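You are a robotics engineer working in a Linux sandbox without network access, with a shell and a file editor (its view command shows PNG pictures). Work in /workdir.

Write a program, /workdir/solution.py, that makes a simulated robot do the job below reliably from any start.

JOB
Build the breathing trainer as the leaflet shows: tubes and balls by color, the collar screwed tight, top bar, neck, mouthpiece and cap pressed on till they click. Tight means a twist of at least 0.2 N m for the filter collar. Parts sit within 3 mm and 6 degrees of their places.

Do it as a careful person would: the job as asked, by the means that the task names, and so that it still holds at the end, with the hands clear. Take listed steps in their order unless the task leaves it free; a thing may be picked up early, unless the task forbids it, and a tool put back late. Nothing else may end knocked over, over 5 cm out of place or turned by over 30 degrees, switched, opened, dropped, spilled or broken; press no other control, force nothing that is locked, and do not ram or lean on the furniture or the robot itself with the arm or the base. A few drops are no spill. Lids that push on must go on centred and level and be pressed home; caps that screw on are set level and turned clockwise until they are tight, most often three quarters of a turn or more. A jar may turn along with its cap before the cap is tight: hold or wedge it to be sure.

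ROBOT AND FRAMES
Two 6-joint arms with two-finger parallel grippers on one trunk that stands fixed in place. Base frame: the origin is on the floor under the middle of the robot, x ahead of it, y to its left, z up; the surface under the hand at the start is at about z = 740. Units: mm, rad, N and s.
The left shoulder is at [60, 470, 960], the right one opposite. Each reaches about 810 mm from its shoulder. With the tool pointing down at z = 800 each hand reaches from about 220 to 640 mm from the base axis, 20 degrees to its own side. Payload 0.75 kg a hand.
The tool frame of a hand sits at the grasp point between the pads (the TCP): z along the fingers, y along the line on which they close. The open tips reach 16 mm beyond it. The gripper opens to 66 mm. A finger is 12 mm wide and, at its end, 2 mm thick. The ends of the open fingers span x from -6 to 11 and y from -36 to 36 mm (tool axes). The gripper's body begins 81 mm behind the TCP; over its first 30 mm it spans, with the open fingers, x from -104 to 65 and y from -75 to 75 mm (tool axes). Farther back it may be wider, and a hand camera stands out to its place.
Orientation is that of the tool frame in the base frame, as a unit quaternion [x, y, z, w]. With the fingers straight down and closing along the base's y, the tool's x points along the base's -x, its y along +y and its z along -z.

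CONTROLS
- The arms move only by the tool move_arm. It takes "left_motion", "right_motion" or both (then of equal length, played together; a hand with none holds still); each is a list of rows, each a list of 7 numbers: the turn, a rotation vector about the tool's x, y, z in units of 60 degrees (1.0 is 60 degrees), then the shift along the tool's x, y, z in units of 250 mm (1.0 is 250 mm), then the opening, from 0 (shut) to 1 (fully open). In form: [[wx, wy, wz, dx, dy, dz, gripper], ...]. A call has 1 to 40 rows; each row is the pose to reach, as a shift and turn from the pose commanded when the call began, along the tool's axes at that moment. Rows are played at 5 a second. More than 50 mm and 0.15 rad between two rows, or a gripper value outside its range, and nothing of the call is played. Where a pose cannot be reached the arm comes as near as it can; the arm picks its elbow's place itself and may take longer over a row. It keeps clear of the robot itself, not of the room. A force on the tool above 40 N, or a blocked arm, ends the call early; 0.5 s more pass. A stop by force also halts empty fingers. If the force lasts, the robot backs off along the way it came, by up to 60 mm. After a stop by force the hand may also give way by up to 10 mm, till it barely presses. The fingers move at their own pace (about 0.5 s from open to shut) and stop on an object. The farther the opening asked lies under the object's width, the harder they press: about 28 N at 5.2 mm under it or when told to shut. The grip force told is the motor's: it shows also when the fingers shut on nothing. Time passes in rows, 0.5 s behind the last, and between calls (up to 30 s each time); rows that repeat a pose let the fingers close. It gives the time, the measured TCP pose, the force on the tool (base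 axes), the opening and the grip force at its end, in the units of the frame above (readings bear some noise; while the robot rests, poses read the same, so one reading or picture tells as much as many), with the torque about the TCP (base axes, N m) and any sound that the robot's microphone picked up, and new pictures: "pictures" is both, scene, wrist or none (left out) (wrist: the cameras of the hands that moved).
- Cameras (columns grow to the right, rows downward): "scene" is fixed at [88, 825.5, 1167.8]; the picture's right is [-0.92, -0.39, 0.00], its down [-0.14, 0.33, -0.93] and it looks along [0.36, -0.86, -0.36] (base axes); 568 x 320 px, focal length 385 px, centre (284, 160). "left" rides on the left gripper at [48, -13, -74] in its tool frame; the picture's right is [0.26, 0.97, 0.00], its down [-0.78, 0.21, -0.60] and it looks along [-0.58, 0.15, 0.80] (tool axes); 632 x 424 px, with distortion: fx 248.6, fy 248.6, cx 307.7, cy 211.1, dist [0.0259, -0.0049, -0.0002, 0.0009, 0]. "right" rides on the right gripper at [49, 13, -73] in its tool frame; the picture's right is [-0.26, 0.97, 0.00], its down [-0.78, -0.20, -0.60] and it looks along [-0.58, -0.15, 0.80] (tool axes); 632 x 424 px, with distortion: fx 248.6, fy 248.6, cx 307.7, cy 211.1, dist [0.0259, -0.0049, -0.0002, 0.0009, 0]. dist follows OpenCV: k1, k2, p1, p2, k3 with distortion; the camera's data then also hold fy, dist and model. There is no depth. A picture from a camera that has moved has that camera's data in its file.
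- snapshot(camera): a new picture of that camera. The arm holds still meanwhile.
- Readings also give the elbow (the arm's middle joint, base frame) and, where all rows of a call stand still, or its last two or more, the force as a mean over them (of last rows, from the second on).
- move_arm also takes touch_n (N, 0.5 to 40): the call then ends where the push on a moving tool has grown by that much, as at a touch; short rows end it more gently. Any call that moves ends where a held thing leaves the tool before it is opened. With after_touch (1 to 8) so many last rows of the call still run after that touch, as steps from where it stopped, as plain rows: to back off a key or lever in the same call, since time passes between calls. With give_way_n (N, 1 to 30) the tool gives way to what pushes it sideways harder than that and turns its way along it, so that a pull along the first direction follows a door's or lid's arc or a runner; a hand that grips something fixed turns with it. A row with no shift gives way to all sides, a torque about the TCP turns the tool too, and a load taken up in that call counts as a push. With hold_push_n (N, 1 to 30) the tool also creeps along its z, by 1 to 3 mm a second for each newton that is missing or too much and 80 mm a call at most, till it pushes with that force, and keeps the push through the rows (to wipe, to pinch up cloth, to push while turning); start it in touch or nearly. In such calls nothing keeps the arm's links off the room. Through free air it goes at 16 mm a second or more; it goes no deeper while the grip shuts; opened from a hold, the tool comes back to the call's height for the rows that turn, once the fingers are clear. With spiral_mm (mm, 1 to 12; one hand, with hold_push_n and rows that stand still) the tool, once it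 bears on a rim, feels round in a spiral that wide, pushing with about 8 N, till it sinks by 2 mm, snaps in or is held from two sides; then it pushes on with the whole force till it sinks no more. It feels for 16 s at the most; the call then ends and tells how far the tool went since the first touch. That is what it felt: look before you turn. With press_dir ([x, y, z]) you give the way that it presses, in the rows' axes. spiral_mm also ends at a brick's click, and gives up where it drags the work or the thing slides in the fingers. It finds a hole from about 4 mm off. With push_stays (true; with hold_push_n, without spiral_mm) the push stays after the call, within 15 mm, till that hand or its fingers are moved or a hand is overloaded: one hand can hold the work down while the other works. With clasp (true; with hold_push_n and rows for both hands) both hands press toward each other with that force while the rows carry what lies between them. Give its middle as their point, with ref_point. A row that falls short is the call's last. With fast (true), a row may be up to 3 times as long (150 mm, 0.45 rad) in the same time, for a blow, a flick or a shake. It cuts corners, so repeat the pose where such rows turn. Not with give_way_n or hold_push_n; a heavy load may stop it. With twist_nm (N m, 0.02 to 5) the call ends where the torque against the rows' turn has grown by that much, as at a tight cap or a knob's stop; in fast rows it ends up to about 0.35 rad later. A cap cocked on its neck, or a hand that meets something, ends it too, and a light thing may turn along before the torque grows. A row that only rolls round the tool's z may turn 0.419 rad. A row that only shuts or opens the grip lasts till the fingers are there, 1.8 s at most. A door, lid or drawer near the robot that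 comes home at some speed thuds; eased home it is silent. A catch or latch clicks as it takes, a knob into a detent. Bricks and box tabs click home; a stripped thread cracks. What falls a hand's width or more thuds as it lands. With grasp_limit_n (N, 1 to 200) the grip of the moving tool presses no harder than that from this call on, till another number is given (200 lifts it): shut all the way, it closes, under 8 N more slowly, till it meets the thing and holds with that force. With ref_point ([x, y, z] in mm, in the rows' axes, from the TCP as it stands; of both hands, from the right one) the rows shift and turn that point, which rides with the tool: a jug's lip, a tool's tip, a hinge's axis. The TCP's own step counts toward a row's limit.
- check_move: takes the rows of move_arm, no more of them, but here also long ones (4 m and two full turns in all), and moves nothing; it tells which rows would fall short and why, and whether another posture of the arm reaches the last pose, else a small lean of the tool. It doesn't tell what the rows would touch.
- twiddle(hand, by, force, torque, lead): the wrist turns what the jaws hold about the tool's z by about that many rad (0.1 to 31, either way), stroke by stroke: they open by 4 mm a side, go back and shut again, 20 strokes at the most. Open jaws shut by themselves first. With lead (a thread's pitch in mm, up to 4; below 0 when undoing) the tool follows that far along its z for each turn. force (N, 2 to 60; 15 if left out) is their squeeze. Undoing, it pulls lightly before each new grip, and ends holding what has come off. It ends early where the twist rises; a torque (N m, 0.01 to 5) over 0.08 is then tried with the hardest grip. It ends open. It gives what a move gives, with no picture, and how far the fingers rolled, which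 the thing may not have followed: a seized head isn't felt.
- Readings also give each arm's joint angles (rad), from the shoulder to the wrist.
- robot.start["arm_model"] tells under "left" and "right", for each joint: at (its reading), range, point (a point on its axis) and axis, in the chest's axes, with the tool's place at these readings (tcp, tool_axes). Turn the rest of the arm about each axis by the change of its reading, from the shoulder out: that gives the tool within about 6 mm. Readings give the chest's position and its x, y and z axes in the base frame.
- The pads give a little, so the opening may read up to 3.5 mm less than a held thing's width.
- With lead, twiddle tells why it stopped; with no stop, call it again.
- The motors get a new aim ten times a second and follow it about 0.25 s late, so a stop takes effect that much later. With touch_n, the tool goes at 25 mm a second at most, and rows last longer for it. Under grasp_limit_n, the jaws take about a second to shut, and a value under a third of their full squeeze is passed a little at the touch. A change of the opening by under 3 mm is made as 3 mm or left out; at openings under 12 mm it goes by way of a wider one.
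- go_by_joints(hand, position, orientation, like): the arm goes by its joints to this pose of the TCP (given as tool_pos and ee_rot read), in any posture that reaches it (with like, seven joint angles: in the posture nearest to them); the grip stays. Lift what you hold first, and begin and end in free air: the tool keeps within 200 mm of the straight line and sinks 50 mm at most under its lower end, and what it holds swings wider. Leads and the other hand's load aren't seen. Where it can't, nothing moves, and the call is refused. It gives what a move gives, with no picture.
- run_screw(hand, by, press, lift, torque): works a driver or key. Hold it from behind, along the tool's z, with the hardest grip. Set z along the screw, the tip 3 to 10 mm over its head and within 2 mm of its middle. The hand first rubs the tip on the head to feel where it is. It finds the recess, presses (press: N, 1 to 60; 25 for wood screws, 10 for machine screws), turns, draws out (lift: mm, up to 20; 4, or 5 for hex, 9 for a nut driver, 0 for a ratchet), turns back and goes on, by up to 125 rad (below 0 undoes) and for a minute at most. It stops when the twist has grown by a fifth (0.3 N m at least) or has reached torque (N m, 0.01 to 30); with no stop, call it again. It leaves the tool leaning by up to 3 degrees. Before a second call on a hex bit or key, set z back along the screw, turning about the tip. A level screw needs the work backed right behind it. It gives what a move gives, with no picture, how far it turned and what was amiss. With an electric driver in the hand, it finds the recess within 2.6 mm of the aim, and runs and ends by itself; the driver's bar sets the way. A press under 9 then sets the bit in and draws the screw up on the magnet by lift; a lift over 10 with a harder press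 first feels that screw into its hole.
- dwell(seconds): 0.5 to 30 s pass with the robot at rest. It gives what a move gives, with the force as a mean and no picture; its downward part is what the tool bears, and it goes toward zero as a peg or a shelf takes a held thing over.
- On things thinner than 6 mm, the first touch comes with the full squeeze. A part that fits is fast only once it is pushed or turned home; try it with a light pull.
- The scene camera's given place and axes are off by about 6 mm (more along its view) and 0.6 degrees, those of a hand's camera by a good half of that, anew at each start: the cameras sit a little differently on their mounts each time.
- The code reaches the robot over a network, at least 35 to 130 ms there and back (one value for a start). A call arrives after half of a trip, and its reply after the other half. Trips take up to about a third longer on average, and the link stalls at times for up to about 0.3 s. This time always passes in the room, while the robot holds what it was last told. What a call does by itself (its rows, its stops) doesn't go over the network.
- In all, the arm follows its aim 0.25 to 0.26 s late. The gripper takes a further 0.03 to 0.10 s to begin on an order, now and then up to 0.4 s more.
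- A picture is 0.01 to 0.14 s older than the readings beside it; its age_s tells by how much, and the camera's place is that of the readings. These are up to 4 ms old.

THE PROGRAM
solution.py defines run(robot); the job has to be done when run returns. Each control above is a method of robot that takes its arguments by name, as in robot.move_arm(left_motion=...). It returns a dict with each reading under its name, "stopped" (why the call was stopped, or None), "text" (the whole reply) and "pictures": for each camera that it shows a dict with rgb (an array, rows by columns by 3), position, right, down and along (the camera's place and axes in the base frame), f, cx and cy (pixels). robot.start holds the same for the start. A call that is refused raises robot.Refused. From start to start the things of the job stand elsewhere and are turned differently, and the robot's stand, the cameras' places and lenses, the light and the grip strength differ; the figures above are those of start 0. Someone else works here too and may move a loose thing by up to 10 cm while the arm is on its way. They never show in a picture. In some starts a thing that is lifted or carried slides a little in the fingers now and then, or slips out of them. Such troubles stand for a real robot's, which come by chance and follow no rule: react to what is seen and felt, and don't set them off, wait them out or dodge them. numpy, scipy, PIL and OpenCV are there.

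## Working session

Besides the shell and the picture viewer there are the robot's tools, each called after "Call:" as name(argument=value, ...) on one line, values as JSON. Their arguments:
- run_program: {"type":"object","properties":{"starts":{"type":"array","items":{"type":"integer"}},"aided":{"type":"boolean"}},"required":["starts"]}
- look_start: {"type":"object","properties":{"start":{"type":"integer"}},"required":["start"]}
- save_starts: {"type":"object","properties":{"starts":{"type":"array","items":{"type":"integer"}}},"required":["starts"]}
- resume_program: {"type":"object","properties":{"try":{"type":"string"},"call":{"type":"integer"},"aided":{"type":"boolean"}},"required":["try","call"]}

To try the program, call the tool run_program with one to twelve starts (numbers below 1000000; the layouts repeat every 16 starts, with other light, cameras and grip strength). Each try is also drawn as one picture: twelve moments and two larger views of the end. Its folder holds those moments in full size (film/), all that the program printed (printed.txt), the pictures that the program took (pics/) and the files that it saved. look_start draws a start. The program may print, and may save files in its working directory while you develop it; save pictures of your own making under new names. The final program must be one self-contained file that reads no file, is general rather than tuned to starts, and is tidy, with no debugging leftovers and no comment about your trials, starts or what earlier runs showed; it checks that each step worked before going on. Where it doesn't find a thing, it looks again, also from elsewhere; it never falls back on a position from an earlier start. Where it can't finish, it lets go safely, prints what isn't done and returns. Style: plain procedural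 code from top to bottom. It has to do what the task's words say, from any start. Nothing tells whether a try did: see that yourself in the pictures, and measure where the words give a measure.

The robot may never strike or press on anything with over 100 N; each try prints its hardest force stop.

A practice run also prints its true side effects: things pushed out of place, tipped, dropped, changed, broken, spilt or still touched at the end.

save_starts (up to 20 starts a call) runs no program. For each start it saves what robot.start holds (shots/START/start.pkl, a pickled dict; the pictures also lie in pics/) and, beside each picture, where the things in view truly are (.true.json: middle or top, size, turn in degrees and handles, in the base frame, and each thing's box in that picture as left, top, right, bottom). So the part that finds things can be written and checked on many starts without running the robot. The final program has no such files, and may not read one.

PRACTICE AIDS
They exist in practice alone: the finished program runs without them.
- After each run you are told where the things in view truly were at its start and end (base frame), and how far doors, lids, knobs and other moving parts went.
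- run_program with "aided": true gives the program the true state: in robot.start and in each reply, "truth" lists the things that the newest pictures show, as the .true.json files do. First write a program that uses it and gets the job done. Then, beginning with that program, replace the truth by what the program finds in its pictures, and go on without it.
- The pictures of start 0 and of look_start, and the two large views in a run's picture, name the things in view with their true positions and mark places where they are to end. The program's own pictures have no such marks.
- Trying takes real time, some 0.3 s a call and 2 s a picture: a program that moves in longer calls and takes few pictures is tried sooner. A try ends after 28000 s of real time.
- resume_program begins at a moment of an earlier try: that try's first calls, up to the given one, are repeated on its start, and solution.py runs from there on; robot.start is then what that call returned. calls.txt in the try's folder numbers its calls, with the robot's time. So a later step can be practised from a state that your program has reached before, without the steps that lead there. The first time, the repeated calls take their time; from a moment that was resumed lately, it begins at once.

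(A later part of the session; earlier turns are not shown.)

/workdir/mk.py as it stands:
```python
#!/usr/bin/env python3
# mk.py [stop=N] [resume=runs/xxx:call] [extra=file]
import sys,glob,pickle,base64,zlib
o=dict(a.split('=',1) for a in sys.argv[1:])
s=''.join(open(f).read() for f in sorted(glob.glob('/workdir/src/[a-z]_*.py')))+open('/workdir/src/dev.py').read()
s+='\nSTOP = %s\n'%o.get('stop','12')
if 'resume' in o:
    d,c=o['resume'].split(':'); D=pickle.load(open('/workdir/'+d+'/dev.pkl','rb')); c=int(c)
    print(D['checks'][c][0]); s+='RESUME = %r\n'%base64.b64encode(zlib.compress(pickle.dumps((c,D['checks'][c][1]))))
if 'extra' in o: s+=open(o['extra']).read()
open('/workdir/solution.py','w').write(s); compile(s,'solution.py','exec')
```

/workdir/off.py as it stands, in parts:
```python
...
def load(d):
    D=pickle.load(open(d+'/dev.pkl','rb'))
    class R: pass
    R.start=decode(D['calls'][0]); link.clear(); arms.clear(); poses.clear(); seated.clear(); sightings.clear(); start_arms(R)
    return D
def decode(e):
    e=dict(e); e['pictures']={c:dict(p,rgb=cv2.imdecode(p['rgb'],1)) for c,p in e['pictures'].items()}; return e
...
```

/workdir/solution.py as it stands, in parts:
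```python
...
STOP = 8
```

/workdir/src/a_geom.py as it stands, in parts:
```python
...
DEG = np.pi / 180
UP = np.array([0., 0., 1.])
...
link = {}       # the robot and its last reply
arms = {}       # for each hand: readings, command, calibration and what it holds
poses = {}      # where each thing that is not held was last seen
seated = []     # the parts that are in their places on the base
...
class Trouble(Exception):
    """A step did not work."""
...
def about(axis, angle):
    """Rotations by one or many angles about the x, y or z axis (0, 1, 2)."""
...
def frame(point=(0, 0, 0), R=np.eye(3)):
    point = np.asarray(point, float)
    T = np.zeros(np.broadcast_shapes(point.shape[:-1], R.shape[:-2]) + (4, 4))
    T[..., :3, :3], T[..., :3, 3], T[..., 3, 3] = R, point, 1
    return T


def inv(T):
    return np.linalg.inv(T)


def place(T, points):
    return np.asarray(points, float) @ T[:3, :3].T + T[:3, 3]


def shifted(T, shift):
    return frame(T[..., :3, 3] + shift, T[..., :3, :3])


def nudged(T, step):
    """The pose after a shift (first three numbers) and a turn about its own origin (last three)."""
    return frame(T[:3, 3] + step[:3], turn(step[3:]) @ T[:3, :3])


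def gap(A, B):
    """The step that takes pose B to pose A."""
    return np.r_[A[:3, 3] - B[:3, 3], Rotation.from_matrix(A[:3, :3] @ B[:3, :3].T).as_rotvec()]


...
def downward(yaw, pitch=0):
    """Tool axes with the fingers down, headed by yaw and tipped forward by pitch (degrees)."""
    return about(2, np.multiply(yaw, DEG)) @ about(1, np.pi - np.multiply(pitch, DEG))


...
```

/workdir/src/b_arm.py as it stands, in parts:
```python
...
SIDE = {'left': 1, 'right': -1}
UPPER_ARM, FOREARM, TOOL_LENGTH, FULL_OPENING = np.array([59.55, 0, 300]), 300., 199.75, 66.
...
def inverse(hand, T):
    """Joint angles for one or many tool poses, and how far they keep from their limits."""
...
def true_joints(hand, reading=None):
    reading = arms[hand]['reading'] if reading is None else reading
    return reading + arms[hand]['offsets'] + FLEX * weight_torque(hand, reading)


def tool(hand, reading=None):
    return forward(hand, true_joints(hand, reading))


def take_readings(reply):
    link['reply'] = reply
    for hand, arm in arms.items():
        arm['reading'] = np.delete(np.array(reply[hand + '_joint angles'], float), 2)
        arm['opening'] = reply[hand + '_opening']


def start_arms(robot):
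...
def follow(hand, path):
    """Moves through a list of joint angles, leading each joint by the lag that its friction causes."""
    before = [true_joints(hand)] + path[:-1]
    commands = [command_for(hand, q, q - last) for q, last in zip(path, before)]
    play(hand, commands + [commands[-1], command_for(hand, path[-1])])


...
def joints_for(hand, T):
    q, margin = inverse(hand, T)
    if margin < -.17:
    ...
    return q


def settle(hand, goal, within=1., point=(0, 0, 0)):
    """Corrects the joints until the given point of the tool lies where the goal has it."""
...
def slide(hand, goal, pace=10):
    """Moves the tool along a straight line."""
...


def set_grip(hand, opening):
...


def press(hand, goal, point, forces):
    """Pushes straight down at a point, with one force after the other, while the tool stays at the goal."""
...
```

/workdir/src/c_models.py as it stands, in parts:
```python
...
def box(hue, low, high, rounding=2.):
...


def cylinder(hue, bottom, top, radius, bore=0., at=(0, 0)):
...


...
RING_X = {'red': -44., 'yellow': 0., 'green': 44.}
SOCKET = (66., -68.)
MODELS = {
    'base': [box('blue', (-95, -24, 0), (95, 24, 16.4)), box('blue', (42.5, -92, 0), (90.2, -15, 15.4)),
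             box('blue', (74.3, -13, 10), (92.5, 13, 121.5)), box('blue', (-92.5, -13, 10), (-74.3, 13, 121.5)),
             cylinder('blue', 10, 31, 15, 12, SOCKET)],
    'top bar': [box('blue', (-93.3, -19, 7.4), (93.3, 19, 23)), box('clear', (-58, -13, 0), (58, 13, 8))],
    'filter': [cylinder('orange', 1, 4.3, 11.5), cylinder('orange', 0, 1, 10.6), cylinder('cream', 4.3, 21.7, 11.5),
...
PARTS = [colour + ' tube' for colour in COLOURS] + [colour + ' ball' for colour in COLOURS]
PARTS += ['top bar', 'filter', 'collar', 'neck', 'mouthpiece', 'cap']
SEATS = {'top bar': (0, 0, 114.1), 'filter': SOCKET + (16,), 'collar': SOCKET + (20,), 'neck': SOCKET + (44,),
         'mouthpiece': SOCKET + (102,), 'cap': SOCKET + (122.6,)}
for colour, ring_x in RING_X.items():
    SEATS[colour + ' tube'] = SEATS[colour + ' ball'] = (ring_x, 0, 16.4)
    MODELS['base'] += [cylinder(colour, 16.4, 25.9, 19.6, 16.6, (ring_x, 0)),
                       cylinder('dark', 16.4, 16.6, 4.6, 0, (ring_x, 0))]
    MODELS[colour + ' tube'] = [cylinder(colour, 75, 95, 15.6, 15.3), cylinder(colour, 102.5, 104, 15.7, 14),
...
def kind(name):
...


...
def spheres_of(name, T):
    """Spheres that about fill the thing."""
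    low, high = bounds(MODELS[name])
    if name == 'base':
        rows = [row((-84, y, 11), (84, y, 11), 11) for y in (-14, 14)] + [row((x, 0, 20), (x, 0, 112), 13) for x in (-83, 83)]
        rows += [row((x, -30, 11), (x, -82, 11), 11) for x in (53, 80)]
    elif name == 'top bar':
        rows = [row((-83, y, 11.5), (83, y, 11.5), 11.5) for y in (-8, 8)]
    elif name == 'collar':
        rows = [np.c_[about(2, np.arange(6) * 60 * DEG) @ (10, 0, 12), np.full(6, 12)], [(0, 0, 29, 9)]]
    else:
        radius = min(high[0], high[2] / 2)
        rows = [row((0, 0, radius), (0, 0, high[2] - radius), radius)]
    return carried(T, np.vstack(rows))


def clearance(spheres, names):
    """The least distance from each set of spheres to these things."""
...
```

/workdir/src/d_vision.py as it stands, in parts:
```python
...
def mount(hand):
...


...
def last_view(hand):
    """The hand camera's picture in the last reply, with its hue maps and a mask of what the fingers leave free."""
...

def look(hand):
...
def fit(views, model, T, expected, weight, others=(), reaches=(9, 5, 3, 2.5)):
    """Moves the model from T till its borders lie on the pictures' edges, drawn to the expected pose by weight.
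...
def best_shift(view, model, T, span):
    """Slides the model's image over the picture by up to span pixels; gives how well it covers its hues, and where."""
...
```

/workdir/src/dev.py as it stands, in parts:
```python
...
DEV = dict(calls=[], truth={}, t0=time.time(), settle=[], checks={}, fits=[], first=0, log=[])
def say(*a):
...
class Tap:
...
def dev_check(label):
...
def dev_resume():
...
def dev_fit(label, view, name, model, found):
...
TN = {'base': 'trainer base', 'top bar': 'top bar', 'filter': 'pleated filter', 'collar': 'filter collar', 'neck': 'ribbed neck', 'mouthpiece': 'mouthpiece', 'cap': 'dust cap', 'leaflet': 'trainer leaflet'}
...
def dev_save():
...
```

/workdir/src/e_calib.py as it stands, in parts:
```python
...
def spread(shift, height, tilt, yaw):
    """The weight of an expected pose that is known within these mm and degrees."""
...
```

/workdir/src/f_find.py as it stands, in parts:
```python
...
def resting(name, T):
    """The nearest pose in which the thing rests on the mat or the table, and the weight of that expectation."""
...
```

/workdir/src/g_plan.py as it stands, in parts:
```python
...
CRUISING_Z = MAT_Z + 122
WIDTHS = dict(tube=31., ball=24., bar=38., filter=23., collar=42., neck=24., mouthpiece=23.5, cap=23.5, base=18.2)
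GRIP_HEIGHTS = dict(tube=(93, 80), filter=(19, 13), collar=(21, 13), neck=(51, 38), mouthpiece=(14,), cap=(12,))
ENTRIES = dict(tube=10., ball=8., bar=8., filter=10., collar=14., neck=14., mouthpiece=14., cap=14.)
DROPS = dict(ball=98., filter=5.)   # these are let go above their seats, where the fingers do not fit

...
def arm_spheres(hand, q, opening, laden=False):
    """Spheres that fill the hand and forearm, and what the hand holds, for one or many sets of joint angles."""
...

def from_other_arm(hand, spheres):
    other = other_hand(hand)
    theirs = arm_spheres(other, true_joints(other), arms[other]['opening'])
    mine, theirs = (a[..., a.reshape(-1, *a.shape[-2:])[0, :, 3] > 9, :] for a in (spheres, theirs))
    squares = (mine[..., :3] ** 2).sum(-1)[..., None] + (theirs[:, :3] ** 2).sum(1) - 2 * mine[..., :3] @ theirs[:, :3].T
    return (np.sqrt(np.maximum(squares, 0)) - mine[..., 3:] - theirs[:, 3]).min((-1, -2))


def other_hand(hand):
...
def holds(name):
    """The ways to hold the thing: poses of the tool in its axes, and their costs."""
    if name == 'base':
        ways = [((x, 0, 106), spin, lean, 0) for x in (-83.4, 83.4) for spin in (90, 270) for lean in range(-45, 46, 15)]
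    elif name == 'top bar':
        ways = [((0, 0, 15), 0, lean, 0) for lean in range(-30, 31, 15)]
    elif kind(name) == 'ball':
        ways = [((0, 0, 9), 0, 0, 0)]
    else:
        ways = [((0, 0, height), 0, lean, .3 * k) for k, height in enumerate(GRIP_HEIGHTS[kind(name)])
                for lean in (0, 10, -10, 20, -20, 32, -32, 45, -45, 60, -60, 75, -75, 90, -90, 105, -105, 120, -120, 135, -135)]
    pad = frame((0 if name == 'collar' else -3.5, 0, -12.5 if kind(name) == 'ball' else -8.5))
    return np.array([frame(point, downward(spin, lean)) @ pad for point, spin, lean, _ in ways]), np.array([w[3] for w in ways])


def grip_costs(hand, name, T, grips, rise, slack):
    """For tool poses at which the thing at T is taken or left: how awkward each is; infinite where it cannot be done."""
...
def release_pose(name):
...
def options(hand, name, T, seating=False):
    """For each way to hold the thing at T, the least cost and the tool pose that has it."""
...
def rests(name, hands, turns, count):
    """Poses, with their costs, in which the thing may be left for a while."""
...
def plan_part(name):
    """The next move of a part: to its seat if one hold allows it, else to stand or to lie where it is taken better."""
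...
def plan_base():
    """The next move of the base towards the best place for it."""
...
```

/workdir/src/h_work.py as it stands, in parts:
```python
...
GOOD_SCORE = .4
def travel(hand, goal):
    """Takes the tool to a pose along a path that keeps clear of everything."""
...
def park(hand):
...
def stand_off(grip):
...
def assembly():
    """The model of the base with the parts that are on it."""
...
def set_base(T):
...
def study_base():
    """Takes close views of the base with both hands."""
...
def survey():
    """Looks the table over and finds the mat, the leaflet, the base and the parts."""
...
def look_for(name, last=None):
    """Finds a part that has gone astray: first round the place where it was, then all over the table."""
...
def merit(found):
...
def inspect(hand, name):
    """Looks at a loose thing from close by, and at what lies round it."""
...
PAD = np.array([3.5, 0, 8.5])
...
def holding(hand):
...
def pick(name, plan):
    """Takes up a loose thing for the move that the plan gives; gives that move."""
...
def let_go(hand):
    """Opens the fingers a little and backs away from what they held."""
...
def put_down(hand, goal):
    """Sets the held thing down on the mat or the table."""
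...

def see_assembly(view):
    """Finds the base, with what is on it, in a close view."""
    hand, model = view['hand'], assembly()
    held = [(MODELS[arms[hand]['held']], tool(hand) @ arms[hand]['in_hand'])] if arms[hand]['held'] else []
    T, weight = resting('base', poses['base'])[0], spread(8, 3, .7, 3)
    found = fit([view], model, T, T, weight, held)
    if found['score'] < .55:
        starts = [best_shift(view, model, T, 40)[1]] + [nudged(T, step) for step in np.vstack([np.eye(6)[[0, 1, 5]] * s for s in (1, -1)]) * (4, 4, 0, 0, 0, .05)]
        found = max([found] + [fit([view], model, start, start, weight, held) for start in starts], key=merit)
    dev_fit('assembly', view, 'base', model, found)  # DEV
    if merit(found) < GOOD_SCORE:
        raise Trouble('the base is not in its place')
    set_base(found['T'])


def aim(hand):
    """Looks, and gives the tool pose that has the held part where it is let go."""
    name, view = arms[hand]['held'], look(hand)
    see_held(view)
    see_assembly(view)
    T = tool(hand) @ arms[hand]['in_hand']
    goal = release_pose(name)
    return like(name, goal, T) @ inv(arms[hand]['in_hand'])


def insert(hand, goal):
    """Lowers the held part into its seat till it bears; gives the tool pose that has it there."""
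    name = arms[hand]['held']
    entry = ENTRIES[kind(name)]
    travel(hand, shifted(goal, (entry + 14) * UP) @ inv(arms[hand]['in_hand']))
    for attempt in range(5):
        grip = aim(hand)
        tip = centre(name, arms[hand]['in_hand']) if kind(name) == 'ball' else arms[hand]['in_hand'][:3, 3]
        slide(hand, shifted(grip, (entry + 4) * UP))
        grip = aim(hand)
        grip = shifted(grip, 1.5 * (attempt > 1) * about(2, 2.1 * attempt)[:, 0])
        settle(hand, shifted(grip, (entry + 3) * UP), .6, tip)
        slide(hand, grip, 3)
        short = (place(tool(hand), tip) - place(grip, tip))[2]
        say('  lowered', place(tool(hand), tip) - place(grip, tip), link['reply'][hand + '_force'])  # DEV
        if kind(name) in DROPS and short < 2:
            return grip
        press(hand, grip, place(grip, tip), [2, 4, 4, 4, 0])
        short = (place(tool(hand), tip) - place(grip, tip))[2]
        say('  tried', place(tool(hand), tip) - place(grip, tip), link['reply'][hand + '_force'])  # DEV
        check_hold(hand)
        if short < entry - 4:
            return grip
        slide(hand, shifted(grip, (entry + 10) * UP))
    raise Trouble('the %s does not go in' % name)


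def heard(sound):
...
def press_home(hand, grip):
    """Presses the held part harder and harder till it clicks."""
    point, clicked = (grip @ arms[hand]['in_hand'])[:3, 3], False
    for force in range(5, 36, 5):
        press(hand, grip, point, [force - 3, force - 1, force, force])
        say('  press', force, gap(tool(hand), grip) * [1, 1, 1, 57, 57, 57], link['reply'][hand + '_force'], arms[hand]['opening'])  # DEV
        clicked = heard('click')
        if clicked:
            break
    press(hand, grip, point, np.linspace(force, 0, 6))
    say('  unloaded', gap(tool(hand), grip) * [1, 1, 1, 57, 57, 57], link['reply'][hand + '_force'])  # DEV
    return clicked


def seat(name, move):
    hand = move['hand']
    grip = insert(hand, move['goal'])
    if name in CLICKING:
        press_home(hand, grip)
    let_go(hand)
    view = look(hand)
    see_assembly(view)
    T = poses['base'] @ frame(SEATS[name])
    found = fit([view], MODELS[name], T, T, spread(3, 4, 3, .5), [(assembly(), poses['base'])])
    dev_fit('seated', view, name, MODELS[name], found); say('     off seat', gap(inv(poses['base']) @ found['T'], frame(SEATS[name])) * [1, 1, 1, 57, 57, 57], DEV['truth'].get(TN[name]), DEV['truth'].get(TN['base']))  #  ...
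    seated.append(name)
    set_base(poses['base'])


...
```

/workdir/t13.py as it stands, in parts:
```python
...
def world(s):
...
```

View /workdir/v/a.png

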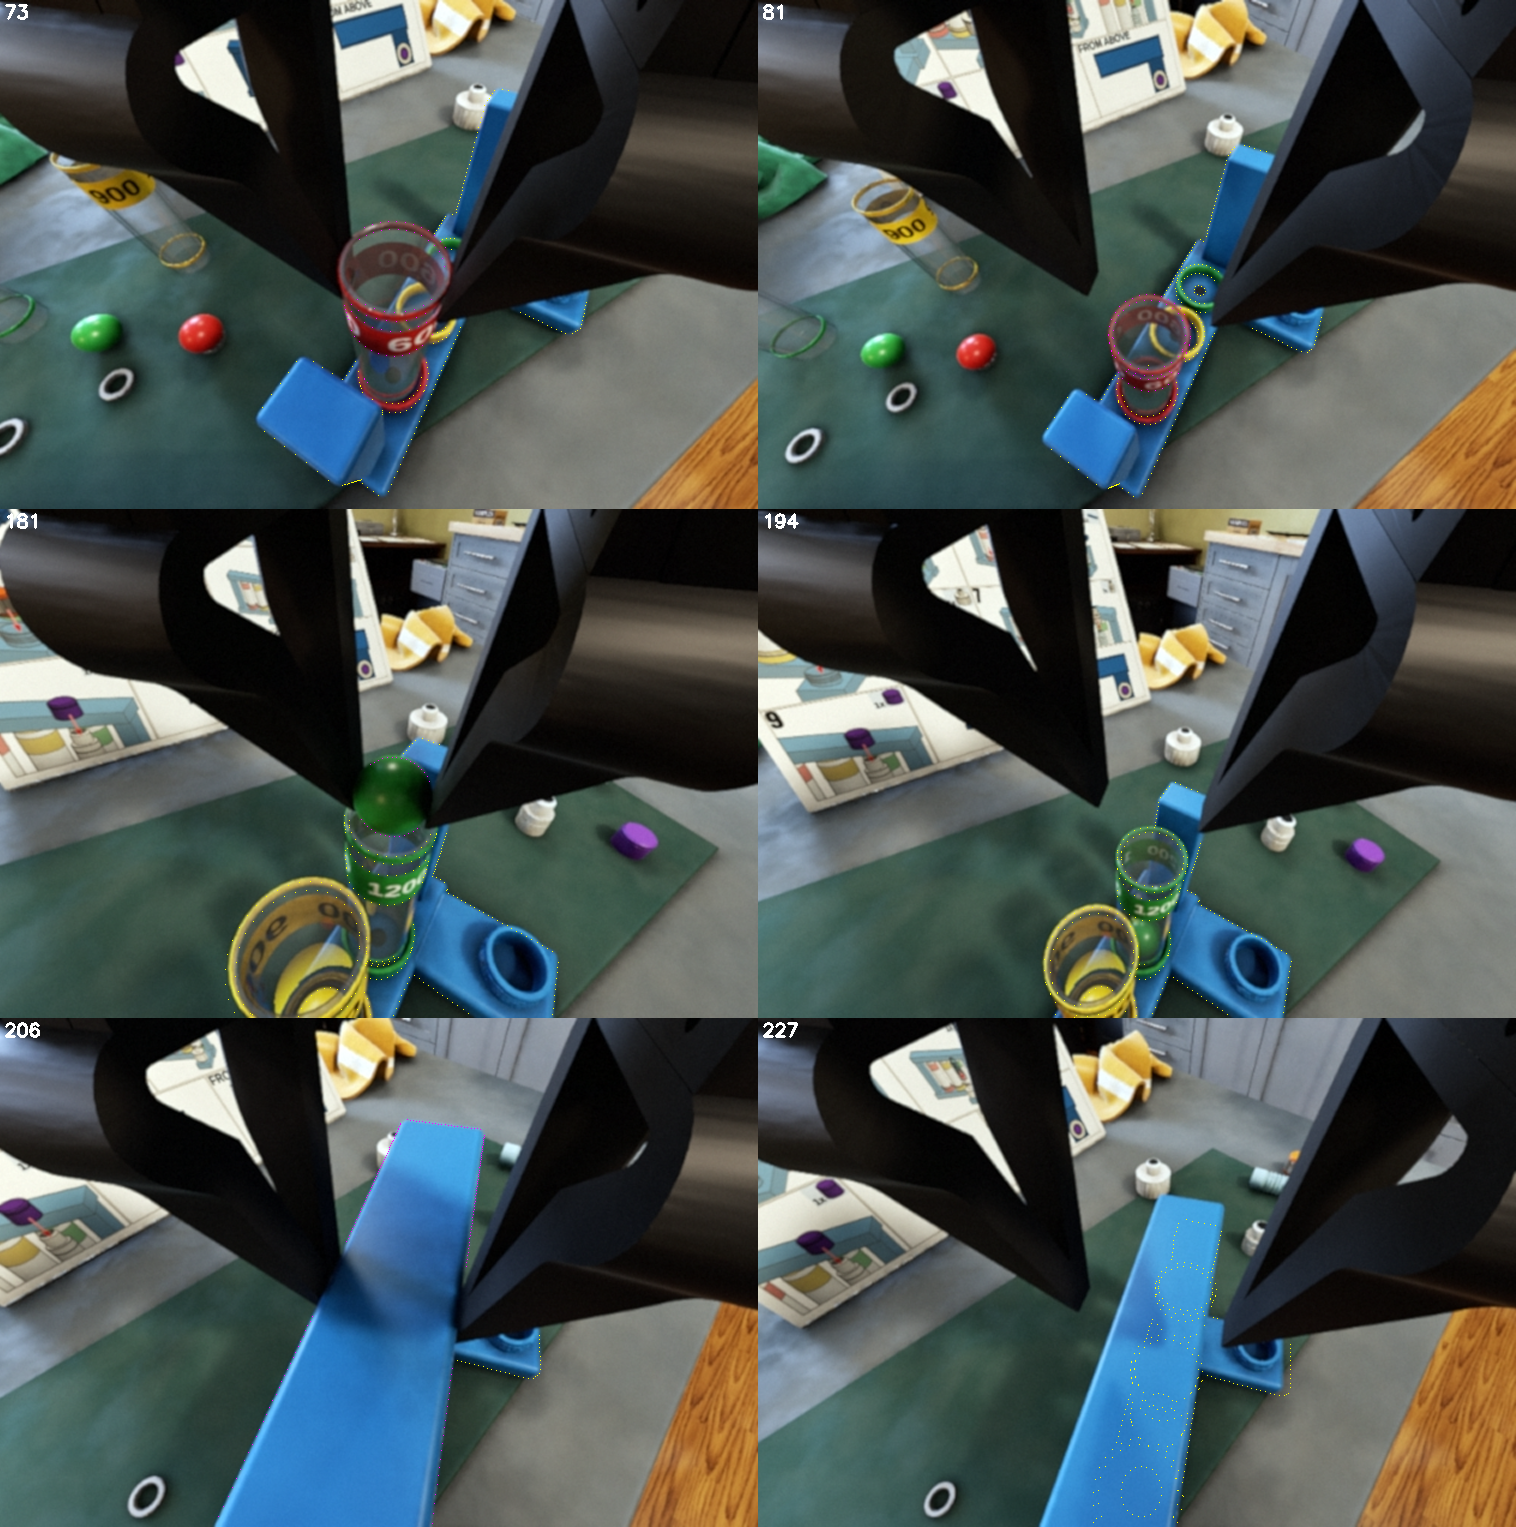

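```bash
cd /workdir; cat t8.py | head -60; sed -n '/CHECK base/,$p' runs/012_start10/log.txt | grep -E "MOVE|lowered|tried|press|!|off seat|lack" | cut -c1-110 | head -70
```

```text
exec(open('off.py').read())
C=pickle.load(open('close.pkl','rb'))
def prep(v):
    v['image']=cv2.GaussianBlur(v['rgb'].astype(np.float32),(0,0),.6); v['maps']=hue_maps(v['image']); return v
def optimise(names,make,p,steps=(1,.4),most=12):
    data=[(n,prep(v),T) for n in names for v,T in C[n][:most]]; p=dict(p)
    def sc(p,upd=False):
        s=[]
        for i,(n,v,T) in enumerate(data):
            MODELS[n]=make(n,**p); f=fit([v],MODELS[n],T,*resting(n,T),reaches=(5,3,2.5) if upd else (2.5,)); s.append(f['score'])
            if upd: data[i]=(n,v,f['T'])
        return np.mean(s)
    for st in steps:
        sc(p,True); best=sc(p)
        for k in p:
            for sg in (1,-1):
                ok=False
                while True:
                    q=dict(p); q[k]=round(p[k]+sg*st,2); s=sc(q)
                    if s>best+.001: best,p,ok=s,q,True
                    else: break
                if ok: break
        print(names,round(best,3),p)
if 'top bar' in C:
    optimise(['top bar'],lambda n,a,b,z:[box('blue',(-a,-b,z),(a,b,23))],dict(z=6,a=93,b=19),(2,1,.4))
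    optimise([c+' tube' for c in COLOURS],lambda n,b0,b1,r,r0,rb,rr,l0,l1:[cylinder(n.split()[0],b0,b1,r,r-.3),cylinder(n.split()[0],r0,104,rr,rb),cylinder(n.split()[0],l0,l1,r,r-.3),cylinder('clear',0,104,15.5)],dict(b0=76,b1=94,r=15.6,r0=102,rb=14,rr=15.5,l0=10,l1=12.5),most=5)
else:
    sp=lambda h,b,t,r,c,d:[cylinder(h,b,t-c,r),cylinder(h,t-c,t,r-c),cylinder('dark',t,t+.1,d)]
    optimise(['mouthpiece'],lambda n,R,b,r,c,d:[cylinder('cream',0,b,R)]+sp('cream',b,35,r,c,d),dict(R=11.7,b=21,r=8.4,c=2,d=5.4),(.6,.3))
    optimise(['collar'],lambda n,R,b,r,c,d:[cylinder('cream',0,b,R)]+sp('cream',b,38,r,c,d),dict(R=21,b=24,r=8.4,c=2,d=5.4),(.6,.3))
    optimise(['cap'],lambda n,R,b,r:[cylinder('purple',0,b,R),cylinder('purple',b,19,r)],dict(R=11.7,b=17,r=10),(.6,.3))
    optimise(['filter'],lambda n,R,r,a,b,c:[cylinder('orange',a,b,R),cylinder('orange',0,a,r),cylinder('cream',b,26-b,c),cylinder('orange',26-b,26-a,R),cylinder('orange',26-a,26,r)],dict(R=11.5,r=10,a=1.5,b=4,c=11.4),(.6,.3))
[65] MOVE red tube left 0.48 True [332.6  59.7 762.6]
[87]   lowered [-0.6  1.2  1.2] [1.5, -0.3, -2.0]
[88]   tried [-1.3  0.8  0.7] [0.2, 2.2, 0.0]
[91]      off seat [-0.1  0.6  2.   0.5 -1.1 -0. ] {'name': 'red banded tube', 'centre': [331.0, 59.0, 818.0],
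[91] MOVE yellow tube left 0.13 True [371.   37.5 763.6]
[116]   lowered [ 0.4 -0.1  0.1] [3.6, -4.4, 1.3]
[117]   tried [-0.1 -0.2 -0. ] [0.6, -0.3, -1.1]
[120]      off seat [ 0.3  0.7  2.4 -0.1 -0.4 -0. ] {'name': 'yellow banded tube', 'centre': [371.0, 37.0, 818
[120] MOVE green tube left 0.47 True [409.   15.7 762.9]
[127]   route lack -0.99
[133]   lowered [-1.1 -1.6  2.6] [4.1, -4.3, 2.3]
[134]   tried [ 0.2 -1.4  2.9] [-3.4, 2.9, 0.7]
[137]      off seat [-0.2 -0.2  2.1 -0.4 -1.3 -0. ] {'name': 'green banded tube', 'centre': [409.0, 16.0, 818.
[137] MOVE red ball left 2.61 True [334.7  60.3 862.4]
[158]   lowered [-1.2 -0.5  2. ] [-3.6, 4.4, -2.7]
[159]   tried [-0.5  0.1  0.9] [2.0, -3.3, 0.6]
[162]      off seat [ 0.  0. -0.  0. -0. -0.] {'name': 'red float ball', 'centre': [330.0, 60.0, 778.0], 'size
[174] MOVE yellow ball left 2.6 True [371.2  38.  861.2]
[191]   lowered [ 0.8 -0.3  1.5] [1.2, -1.8, 1.4]
[192]    ! None ['heard: thud']
[194]      off seat [ 0.  0. -0. -0. -0.  0.] {'name': 'yellow float ball', 'centre': [372.0, 37.0, 778.0], 's
[194] MOVE green ball left 3.43 True [409.6  15.9 860.9]
[214]   lowered [ 0.5 -1.3  1. ] [4.6, -6.6, 1.0]
[217]      off seat [ 0.  0. -0.  0.  0. -0.] {'name': 'green float ball', 'centre': [409.0, 16.0, 778.0], 'si
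[217] MOVE top bar left 0.58 True [371.8  38.6 860.9]
[238]   lowered [-0.   1.4  1.8] [0.0, 0.0, 3.3]
[239]   tried [-0.7  1.   0.9] [3.3, -4.0, 3.6]
[240]   press 5 [-0.6  0.8  2.  -0.1  0.2  0.2] [-0.5, 3.0, 3.1] 36.7
[241]   press 10 [-0.9  0.6  2.  -0.2  0.3  0.3] [1.3, -1.7, 8.6] 36.7
[242]   press 15 [-0.3  0.7  0.9 -0.2  0.3  0.4] [2.6, -3.7, 14.9] 36.7
[243]   press 20 [-0.6  1.1  0.3 -0.1  0.3  0.4] [2.0, -1.5, 19.3] 36.7
[244]    ! None ['heard: snap']
[244]   press 25 [-0.2  1.3 -0.2 -0.1  0.2  0.4] [4.4, -3.4, 23.6] 36.7
[245]   press 30 [-0.2  1.3 -0.2 -0.1  0.2  0.4] [-1.6, 3.5, 26.3] 36.7
[246]   press 35 [-0.2  1.3 -0.2 -0.1  0.2  0.4] [5.3, -3.8, 37.6] 36.7
```

```bash
cd /workdir; cat > t16.py <<'EOF'
exec(open('off.py').read())
def logged(runs,pred):
    out=[]
    for r in runs:
        D=load('runs/'+r); last=[c for c in D['checks'].values()][-1][1]
        for h in SIDE: arms[h].update({k:last['arms'][h][k] for k in ('offsets','mount','mount_error')})
        pics=[i for i,e in enumerate(D['calls']) if e['pictures'] and i]
        for f in D['fits']:
            if not pred(f): continue
            c=f['call']
            if f['label']=='sight':
                def cam(i):
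                    e=D['calls'][i]
                    return 1e9 if f['hand'] not in e['pictures'] else np.abs(tool(f['hand'],np.delete(np.array(e[f['hand']+'_joint angles']),2))@mount(f['hand'])-f['camera']).sum()
                c=min([i for i in pics if i<=c],key=cam)
            take_readings(decode(D['calls'][c])); v=last_view(f['hand']); v['T']=f['camera']; v['run']=r; v['call']=c
            out.append((v,dict(f,peers=[g for g in D['fits'] if g['call']==f['call'] and g is not f and g['label']!='sight'])))
    return out
def optimise(data,make,p,steps,w=spread(10,10,5,5)):
    p=dict(p); T=[f['T'] for v,f in data]
    def sc(p,upd=False):
        s=[]
        for i,(v,f) in enumerate(data):
            m,o=make(f,**p); r=fit([v],m,T[i],T[i],w,o,reaches=(5,3,2.5) if upd else (2.5,)); s.append(r['score'])
            if upd: T[i]=r['T']
        return np.mean(s)
    for st in steps:
        sc(p,True); best=sc(p)
        for k in p:
            for sg in (1,-1):
                ok=False
                while True:
                    q=dict(p); q[k]=round(p[k]+sg*st,2); s=sc(q)
                    if s>best+.0007: best,p,ok=s,q,True
                    else: break
                if ok: break
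        print(round(best,3),p,flush=True)
if __name__=='__main__' and len(sys.argv)>1 and sys.argv[1]=='base':
    data=logged(['011_start9','012_start13','012_start10'],lambda f:f['name']=='base' and f['label'] in('sight','inspect') and f['count']>300 and f['score']>.7)
    print(len(data)); data=data[::2] if sys.argv[2]=='0' else data[1::2]
    def make(f,x0,x1,y0,y1,zb,zt,a0,a1,ay,az,p0,p1,q0,q1,py0,py1,pz,ro,ri,dz,sx,sy,sz,sr):
        m=[box('blue',(x0,y0,zb),(x1,y1,zt)),box('blue',(a0,ay,zb),(a1,-15,az)),box('blue',(p0,py0,10),(p1,py1,pz)),box('blue',(q0,py0,10),(q1,py1,pz)),cylinder('blue',10,sz,sr,12,(sx,sy))]
        for c,x in RING_X.items(): m+=[cylinder(c,zt,25.9,ro,ri,(x,0)),cylinder('dark',dz,dz+.2,4.6,0,(x,0))]
        return m,[]
    optimise(data,make,dict(x0=-95,x1=95,y0=-24,y1=24,zb=0,zt=16.4,a0=42.5,a1=90.2,ay=-92,az=15.4,p0=74.3,p1=92.5,q0=-92.5,q1=-74.3,py0=-13,py1=13,pz=121.5,ro=19.6,ri=16.6,dz=16.4,sx=66,sy=-68,sz=31,sr=15),(.6,.3,.3))
EOF
export OMP_NUM_THREADS=1 OPENBLAS_NUM_THREADS=1; (python3 t16.py base 0 > a.txt 2>&1 & python3 t16.py base 1 > b.txt 2>&1; wait); cat a.txt b.txt
```

```text
23
0.8 {'x0': -95, 'x1': 95, 'y0': -24, 'y1': 24, 'zb': 0, 'zt': 16.4, 'a0': 42.5, 'a1': 90.2, 'ay': -92, 'az': 15.4, 'p0': 74.3, 'p1': 92.5, 'q0': -92.5, 'q1': -74.3, 'py0': -13, 'py1': 13, 'pz': 121.5, 'ro': 19.6, 'ri': 16.6, 'dz': 16.4, 'sx': 66, 'sy': -68, 'sz': 31, 'sr': 14.4}
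0.802 {'x0': -95, 'x1': 95, 'y0': -24, 'y1': 24, 'zb': 0, 'zt': 16.4, 'a0': 42.5, 'a1': 90.2, 'ay': -92, 'az': 15.4, 'p0': 74.3, 'p1': 92.2, 'q0': -92.5, 'q1': -74.3, 'py0': -13, 'py1': 13, 'pz': 121.5, 'ro': 19.6, 'ri': 16.6, 'dz': 16.4, 'sx': 66, 'sy': -68, 'sz': 31, 'sr': 14.4}
0.803 {'x0': -95, 'x1': 95, 'y0': -24, 'y1': 24, 'zb': 0, 'zt': 16.4, 'a0': 42.5, 'a1': 90.2, 'ay': -92, 'az': 15.4, 'p0': 74.3, 'p1': 92.2, 'q0': -92.5, 'q1': -74.3, 'py0': -13, 'py1': 13, 'pz': 121.5, 'ro': 19.6, 'ri': 16.6, 'dz': 16.4, 'sx': 66, 'sy': -68, 'sz': 31, 'sr': 14.4}
23
0.751 {'x0': -95, 'x1': 95, 'y0': -24, 'y1': 24, 'zb': -0.6, 'zt': 16.4, 'a0': 42.5, 'a1': 90.2, 'ay': -92, 'az': 15.4, 'p0': 74.3, 'p1': 91.9, 'q0': -92.5, 'q1': -74.3, 'py0': -13, 'py1': 13, 'pz': 121.5, 'ro': 19.6, 'ri': 16.6, 'dz': 16.4, 'sx': 66, 'sy': -68, 'sz': 31, 'sr': 15}
0.755 {'x0': -95, 'x1': 95, 'y0': -24, 'y1': 24, 'zb': -0.6, 'zt': 16.4, 'a0': 42.5, 'a1': 90.2, 'ay': -91.7, 'az': 15.4, 'p0': 74.3, 'p1': 91.9, 'q0': -92.2, 'q1': -74.3, 'py0': -13, 'py1': 13, 'pz': 121.5, 'ro': 19.6, 'ri': 16.6, 'dz': 16.4, 'sx': 66, 'sy': -68, 'sz': 30.7, 'sr': 15}
0.753 {'x0': -95, 'x1': 95, 'y0': -24, 'y1': 24, 'zb': -0.6, 'zt': 16.4, 'a0': 42.5, 'a1': 90.2, 'ay': -91.7, 'az': 15.4, 'p0': 74.3, 'p1': 91.9, 'q0': -92.2, 'q1': -74.3, 'py0': -13.3, 'py1': 13, 'pz': 121.5, 'ro': 19.6, 'ri': 16.6, 'dz': 16.4, 'sx': 66, 'sy': -68, 'sz': 30.7, 'sr': 15}
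```

```bash
cd /workdir; python3 - <<'EOF'
s=open('src/c_models.py').read()
s=s.replace("""    'base': [box('blue', (-95, -24, 0), (95, 24, 16.4)), box('blue', (42.5, -92, 0), (90.2, -15, 15.4)),
             box('blue', (74.3, -13, 10), (92.5, 13, 121.5)), box('blue', (-92.5, -13, 10), (-74.3, 13, 121.5)),
             cylinder('blue', 10, 31, 15, 12, SOCKET)],""","""    'base': [box('blue', (-95, -24, 3.3), (95, 24, 20)), box('blue', (42.3, -92, 3.3), (90, -15, 19)),
             box('blue', (74.3, -13, 14), (92.2, 13, 125)), box('blue', (-92.2, -13, 14), (-74.3, 13, 125)),
             cylinder('blue', 14, 34.5, 14.8, 12, SOCKET)],""")
s=s.replace("""SEATS = {'top bar': (0, 0, 114.1), 'filter': SOCKET + (16,), 'collar': SOCKET + (20,), 'neck': SOCKET + (44,),
         'mouthpiece': SOCKET + (102,), 'cap': SOCKET + (122.6,)}""","""SEATS = {'top bar': (0, 0, 118.3), 'filter': SOCKET + (19,), 'collar': SOCKET + (23,), 'neck': SOCKET + (47,),
         'mouthpiece': SOCKET + (105,), 'cap': SOCKET + (125.6,)}""")
s=s.replace("(ring_x, 0, 16.4)","(ring_x, 0, 20)").replace("cylinder(colour, 16.4, 25.9, 19.6","cylinder(colour, 20, 29.5, 19.6").replace("cylinder('dark', 16.4, 16.6,","cylinder('dark', 20, 20.2,")
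s=s.replace("(x, 0, 112), 13)","(x, 0, 115), 13)")
open('src/c_models.py','w').write(s)
s=open('src/g_plan.py').read()
s=s.replace("((x, 0, 106), spin","((x, 0, 110), spin").replace("DROPS = dict(ball=98.","DROPS = dict(ball=100.")
open('src/g_plan.py','w').write(s)
s=open('src/h_work.py').read()
a=s.index("def see_assembly("); b=s.index("def aim(")
s=s[:a]+'''def see_assembly(view):
    """Finds the base, with what is on it, in a close view."""
    hand, model, T = view['hand'], assembly(), poses['base']
    held = [(MODELS[arms[hand]['held']], tool(hand) @ arms[hand]['in_hand'])] if arms[hand]['held'] else []
    weight = spread(2, 1.5, .4, .7)
    found = fit([view], model, T, T, weight, held)
    if found['score'] < .55:
        steps = np.vstack([np.eye(6)[[0, 1, 5]] * sign for sign in (1, -1)]) * (4, 4, 0, 0, 0, .05)
        starts = [best_shift(view, model, T, 40)[1]] + [nudged(T, step) for step in steps]
        fits = [fit([view], model, start, start, weight / 4, held) for start in starts]
        found = max([found] + fits, key=lambda f: merit(f) + .05 * (f is found))
    dev_fit('assembly', view, 'base', model, found)  # DEV
    if merit(found) < GOOD_SCORE - .1:
        raise Trouble('the base is not in its place')
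    set_base(found['T'])


'''+s[b:]
s=s.replace('''    entry = ENTRIES[kind(name)]
    travel(hand, shifted(goal, (entry + 14)''','''    entry = ENTRIES[kind(name)]
    if name == 'top bar':
        travel(hand, shifted(goal, 35 * UP + 55 * poses['base'][:3, 1]) @ inv(arms[hand]['in_hand']))
        see_assembly(look(hand))
    travel(hand, shifted(goal, (entry + 14)''')
s=s.replace("clicked = heard('click')","clicked = heard('click') or heard('snap')")
a=s.index("def seat(name")
s=s[:a]+'''def steady_base(hand, busy):
    """Grips the top bar, well clear of the other hand's postures, and bears down on it."""
    ways = [frame((x, 0, 15), downward(spin, lean)) @ frame(-PAD) for x in (-65, -45) for spin in (0, 180) for lean in (-20, 0, 20)]
    grips = poses['top bar'] @ np.array(ways)
    costs = grip_costs(hand, 'top bar', poses['top bar'], grips, 25, 14)
    spheres = arm_spheres(hand, inverse(hand, grips)[0], FULL_OPENING)
    apart = np.min([from_other_arm(hand, spheres, q) for q in busy], 0)
    grip = grips[np.argmin(costs + np.maximum(60 - apart, 0) / 8)]
    say('  steady', costs, apart)  # DEV
    arms[hand]['grip'] = WIDTHS['bar'] + 14
    travel(hand, stand_off(grip))
    settle(hand, stand_off(grip), 2, PAD)
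    slide(hand, grip)
    settle(hand, grip, 1.5, PAD)
    set_grip(hand, 0)
    if abs(arms[hand]['opening'] - WIDTHS['bar']) > 4:
        raise Trouble('the top bar is not in the fingers')
    press(hand, tool(hand), place(tool(hand), PAD), [3, 6, 8, 8])


def stroke_range(hand, grip):
    """The widest span of clockwise turns from this grip on the collar that keeps the hand clear of the base."""
    turns = np.arange(-70, 71, 2) * DEG
    q, margin = inverse(hand, shifted(grip, -3 * UP) @ frame(R=about(2, turns)))
    room = clearance(arm_spheres(hand, q, WIDTHS['collar'] + 8), [name for name in poses if name not in ('collar', 'mat')])
    blocked = (room < 1.5) | (margin < .03)
    return max(turns[blocked & (turns < 0)], default=turns[0]), min(turns[blocked & (turns > 0)], default=turns[-1])


def screw_collar(hand, grip):
    """Turns the held collar, stroke by stroke, till it is tight, while the other hand holds the base."""
    first, last = stroke_range(hand, grip)
    say('  strokes', first / DEG, last / DEG)  # DEV
    steady_base(other_hand(hand), [joints_for(hand, grip @ frame(R=about(2, angle))) for angle in (first, 0, last)])
    angle, total, twist = 0, 0, 0
    for stroke in range(30):
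        while angle < last - 1e-3 and twist < .36:
            step = min(4 * DEG if total > 200 * DEG or twist > .1 else 10 * DEG, last - angle)
            angle, total = angle + step, total + step
            press(hand, grip @ frame(R=about(2, angle)), grip[:3, 3], [4, 4])
            twist = link['reply'][hand + '_ft_torque'][2]
            say('   turn', int(total / DEG), gap(tool(hand), grip @ frame(R=about(2, angle))) * [1, 1, 1, 57, 57, 57], link['reply'][hand + '_ft_torque'], link['reply'][hand + '_force'], link['reply']['left_ft_torque'][2])  # DEV
        if twist >= .36:
            break
        press(hand, grip @ frame(R=about(2, angle)), grip[:3, 3], [0])
        set_grip(hand, WIDTHS['collar'] + 8)
        angle = first
        slide(hand, grip @ frame(R=about(2, angle)), 25)
        settle(hand, grip @ frame(R=about(2, angle)), 1.2, PAD)
        look(hand); say('  truth', DEV['truth'].get(TN['collar']), DEV['truth'].get(TN['base']))  # DEV
        set_grip(hand, 0)
    follow(hand, [true_joints(hand)])
    other = other_hand(hand)
    follow(other, [true_joints(other)])
    set_grip(other, WIDTHS['bar'] + 14)
    slide(other, stand_off(tool(other)))
    park(other)


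def seat(name, move):
    hand = move['hand']
    grip = insert(hand, move['goal'])
    if name in CLICKING:
        press_home(hand, grip)
    if name == 'collar':
        screw_collar(hand, tool(hand))
    let_go(hand)
    view, before = look(hand), assembly()
    seated.append(name)
    see_assembly(view)
    T = poses['base'] @ frame(SEATS[name])
    found = fit([view], MODELS[name], T, T, spread(3, 4, 3, .5), [(before, poses['base'])])
    dev_fit('seated', view, name, MODELS[name], found); say('     off seat', gap(inv(poses['base']) @ found['T'], frame(SEATS[name])) * [1, 1, 1, 57, 57, 57], [DEV['truth'].get(TN[name], {}).get(k) for k in ('centre', 'foot_top_z', 'tilt')])  # DEV


CLICKING = ['top bar', 'neck', 'mouthpiece', 'cap']


'''
open('src/h_work.py','w').write(s)
s=open('src/g_plan.py').read()
s=s.replace('''def from_other_arm(hand, spheres):
    other = other_hand(hand)
    theirs = arm_spheres(other, true_joints(other), arms[other]['opening'])''','''def from_other_arm(hand, spheres, q=None):
    other = other_hand(hand)
    theirs = arm_spheres(other, true_joints(other) if q is None else q, arms[other]['opening'])''')
open('src/g_plan.py','w').write(s)
EOF
cat > t17.py <<'EOF'
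exec(open('t13.py').read().split("for s in eval")[0])
for s in (13,10,0,2,6,14):
    world(s); m=plan_base(); poses['base']=m['goal']
    for n in PARTS[:8]: seated.append(n)
    set_base(poses['base'])
    c,g=options('right','collar',release_pose('collar'),True); k=c.argmin()
    print(s,c.min().round(2),k,np.array(stroke_range('right',g[k]))/DEG, inverse('right',g[k])[0])
EOF
python3 t17.py
```

```text
13 2.44 0 [-2.  2.] [ 0.9  0.8  1.1  0.   1.2 -0.1]
10 2.17 0 [-2.  2.] [ 0.9  0.8  1.2 -0.   1.1  0.1]
0 2.13 0 [-2.  2.] [ 0.9  0.8  1.3  0.   1.1 -0.1]
2 2.13 0 [-2.  2.] [ 0.9  0.8  1.2  0.   1.1 -0.2]
6 2.13 0 [-2.  2.] [ 0.8  0.7  1.5 -0.   1.   0.1]
14 2.17 0 [-2.  2.] [ 0.9  0.8  1.2 -0.   1.1  0.4]
```

```bash
cd /workdir; sed -i "s/collar=42\., neck/collar=17.4, neck/; s/collar=(21, 13)/collar=(33,)/" src/g_plan.py; sed -i "s/np.arange(-70, 71, 2)/np.arange(-150, 151, 2)/; s/shifted(grip, -3 \* UP) @ frame(R=about(2, turns))/shifted(grip, -2 * UP) @ frame(R=about(2, turns))/" src/h_work.py; cat >> t17.py <<'EOF'
turns=np.arange(-180,180,15)*DEG
q,_=inverse('right',g[k]@frame(R=about(2,turns)))
print(clearance(arm_spheres('right',q,25),[n for n in poses if n not in('collar','mat')]))
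print(inv(poses['base'])@g[k])
EOF
python3 t17.py
```

```text
13 1.45 0 [-92. 144.] [ 0.9  0.8  1.1  0.   1.2 -0.1]
10 1.27 0 [-138.  100.] [ 0.9  0.8  1.2 -0.   1.2  0.1]
0 1.27 0 [-122.  114.] [ 0.9  0.7  1.3  0.   1.1 -0.1]
2 1.27 0 [-150.   84.] [ 0.9  0.8  1.2 -0.   1.2  0. ]
6 1.27 0 [-108.  130.] [ 0.8  0.6  1.5 -0.   1.   0.1]
14 1.27 0 [-78. 150.] [ 0.9  0.8  1.2 -0.   1.2  0.1]
[-8.7 -8.8 -8.8 -8.8 -8.8 -8.8 -8.6  3.4  4.2  4.2  4.2  4.2  4.8  4.8  4.8  4.8  4.8  4.8  4.2  4.2  4.2  4.2  4.2 -2.3]
[[  0.7  -0.7  -0.   66. ]
 [ -0.7  -0.7   0.  -68. ]
 [ -0.    0.   -1.   64.5]
 [  0.    0.    0.    1. ]]
```

```bash
cd /workdir; python3 - <<'EOF'
s=open('src/h_work.py').read()
s=s.replace("""    return max(turns[blocked & (turns < 0)], default=turns[0]), min(turns[blocked & (turns > 0)], default=turns[-1])""",
"""    first, last = max(turns[blocked & (turns < 0)], default=turns[0]), min(turns[blocked & (turns > 0)], default=turns[-1])
    return min(first + 20 * DEG, 0), max(last - 20 * DEG, 0)""")
open('src/h_work.py','w').write(s)
EOF
cat > src/i_main.py <<'EOF'
# ---------------------------------------------------------------- the job

def put_aside(hand):
    """Sets what the hand holds down at the nearest free place."""
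    name = arms[hand]['held']
    T = tool(hand) @ arms[hand]['in_hand']
    turns = about(2, np.arange(-90, 91, 30) * DEG) @ resting(name, T)[0][:3, :3]
    goals = [(cost + grip_costs(hand, name, goal, goal @ inv(arms[hand]['in_hand']), 25, 8), goal)
             for cost, goal in rests(name, [hand], turns, 6)]
    cost, goal = min(goals, key=lambda g: g[0], default=(np.inf, None))
    put_down(hand, goal if np.isfinite(cost) else resting(name, T)[0])


def recover():
    """Frees both hands after a step that did not work, and looks for what they have lost."""
    lost = []
    for hand, arm in arms.items():
        follow(hand, [true_joints(hand)])
        if holding(hand):
            slide(hand, shifted(tool(hand), 30 * UP))
        if holding(hand):
            put_aside(hand)
            continue
        if arm['held']:
            lost.append((arm['held'], place(tool(hand), PAD)))
            arm['held'] = None
        if arm['grip'] == 0:
            set_grip(hand, arm['opening'] + 8)
            slide(hand, stand_off(tool(hand)))
    for name, last in lost:
        look_for(name, last)


def place_base():
    move = pick('base', plan_base)
    put_down(move['hand'], move['goal'])
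    inspect(move['hand'], 'base')
    if move['last']:
        study_base()
    return move['last']


def move_part(name):
    if name not in poses:
        look_for(name)
    move = pick(name, lambda: plan_part(name))
    if move['seating']:
        seat(name, move)
    else:
        put_down(move['hand'], move['goal'])
    return name in seated


def work_on(name):
    """Moves a thing, in as many steps as it takes, to its place."""
    troubled = False
    for _ in range(9):
        try:
            if troubled:
                recover()
            troubled = False
            if name in seated or (place_base() if name == 'base' else move_part(name)):
                return
            dev_check('via ' + name)  # DEV
        except Trouble as trouble:
            say('TROUBLE', trouble)  # DEV
            print('%s: %s' % (name, trouble))
            troubled = True
    raise Trouble('the %s could not be put in its place' % name)


def run(robot):
    start_arms(Tap(robot))
    try:
        if not dev_resume():
            survey()
            dev_check('survey')
        if not seated and len({id(s['stay']) for s in sightings}) < 2:
            work_on('base')
            dev_check('base')
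        for name in PARTS[:STOP]:
            if name not in seated:
                work_on(name)
                dev_check(name)
        for hand in SIDE:
            park(hand)
    except Exception:
        import traceback; say(traceback.format_exc()); print(traceback.format_exc()[-400:])
    dev_save()
EOF
./mk.py
```

```text
(no output)
```

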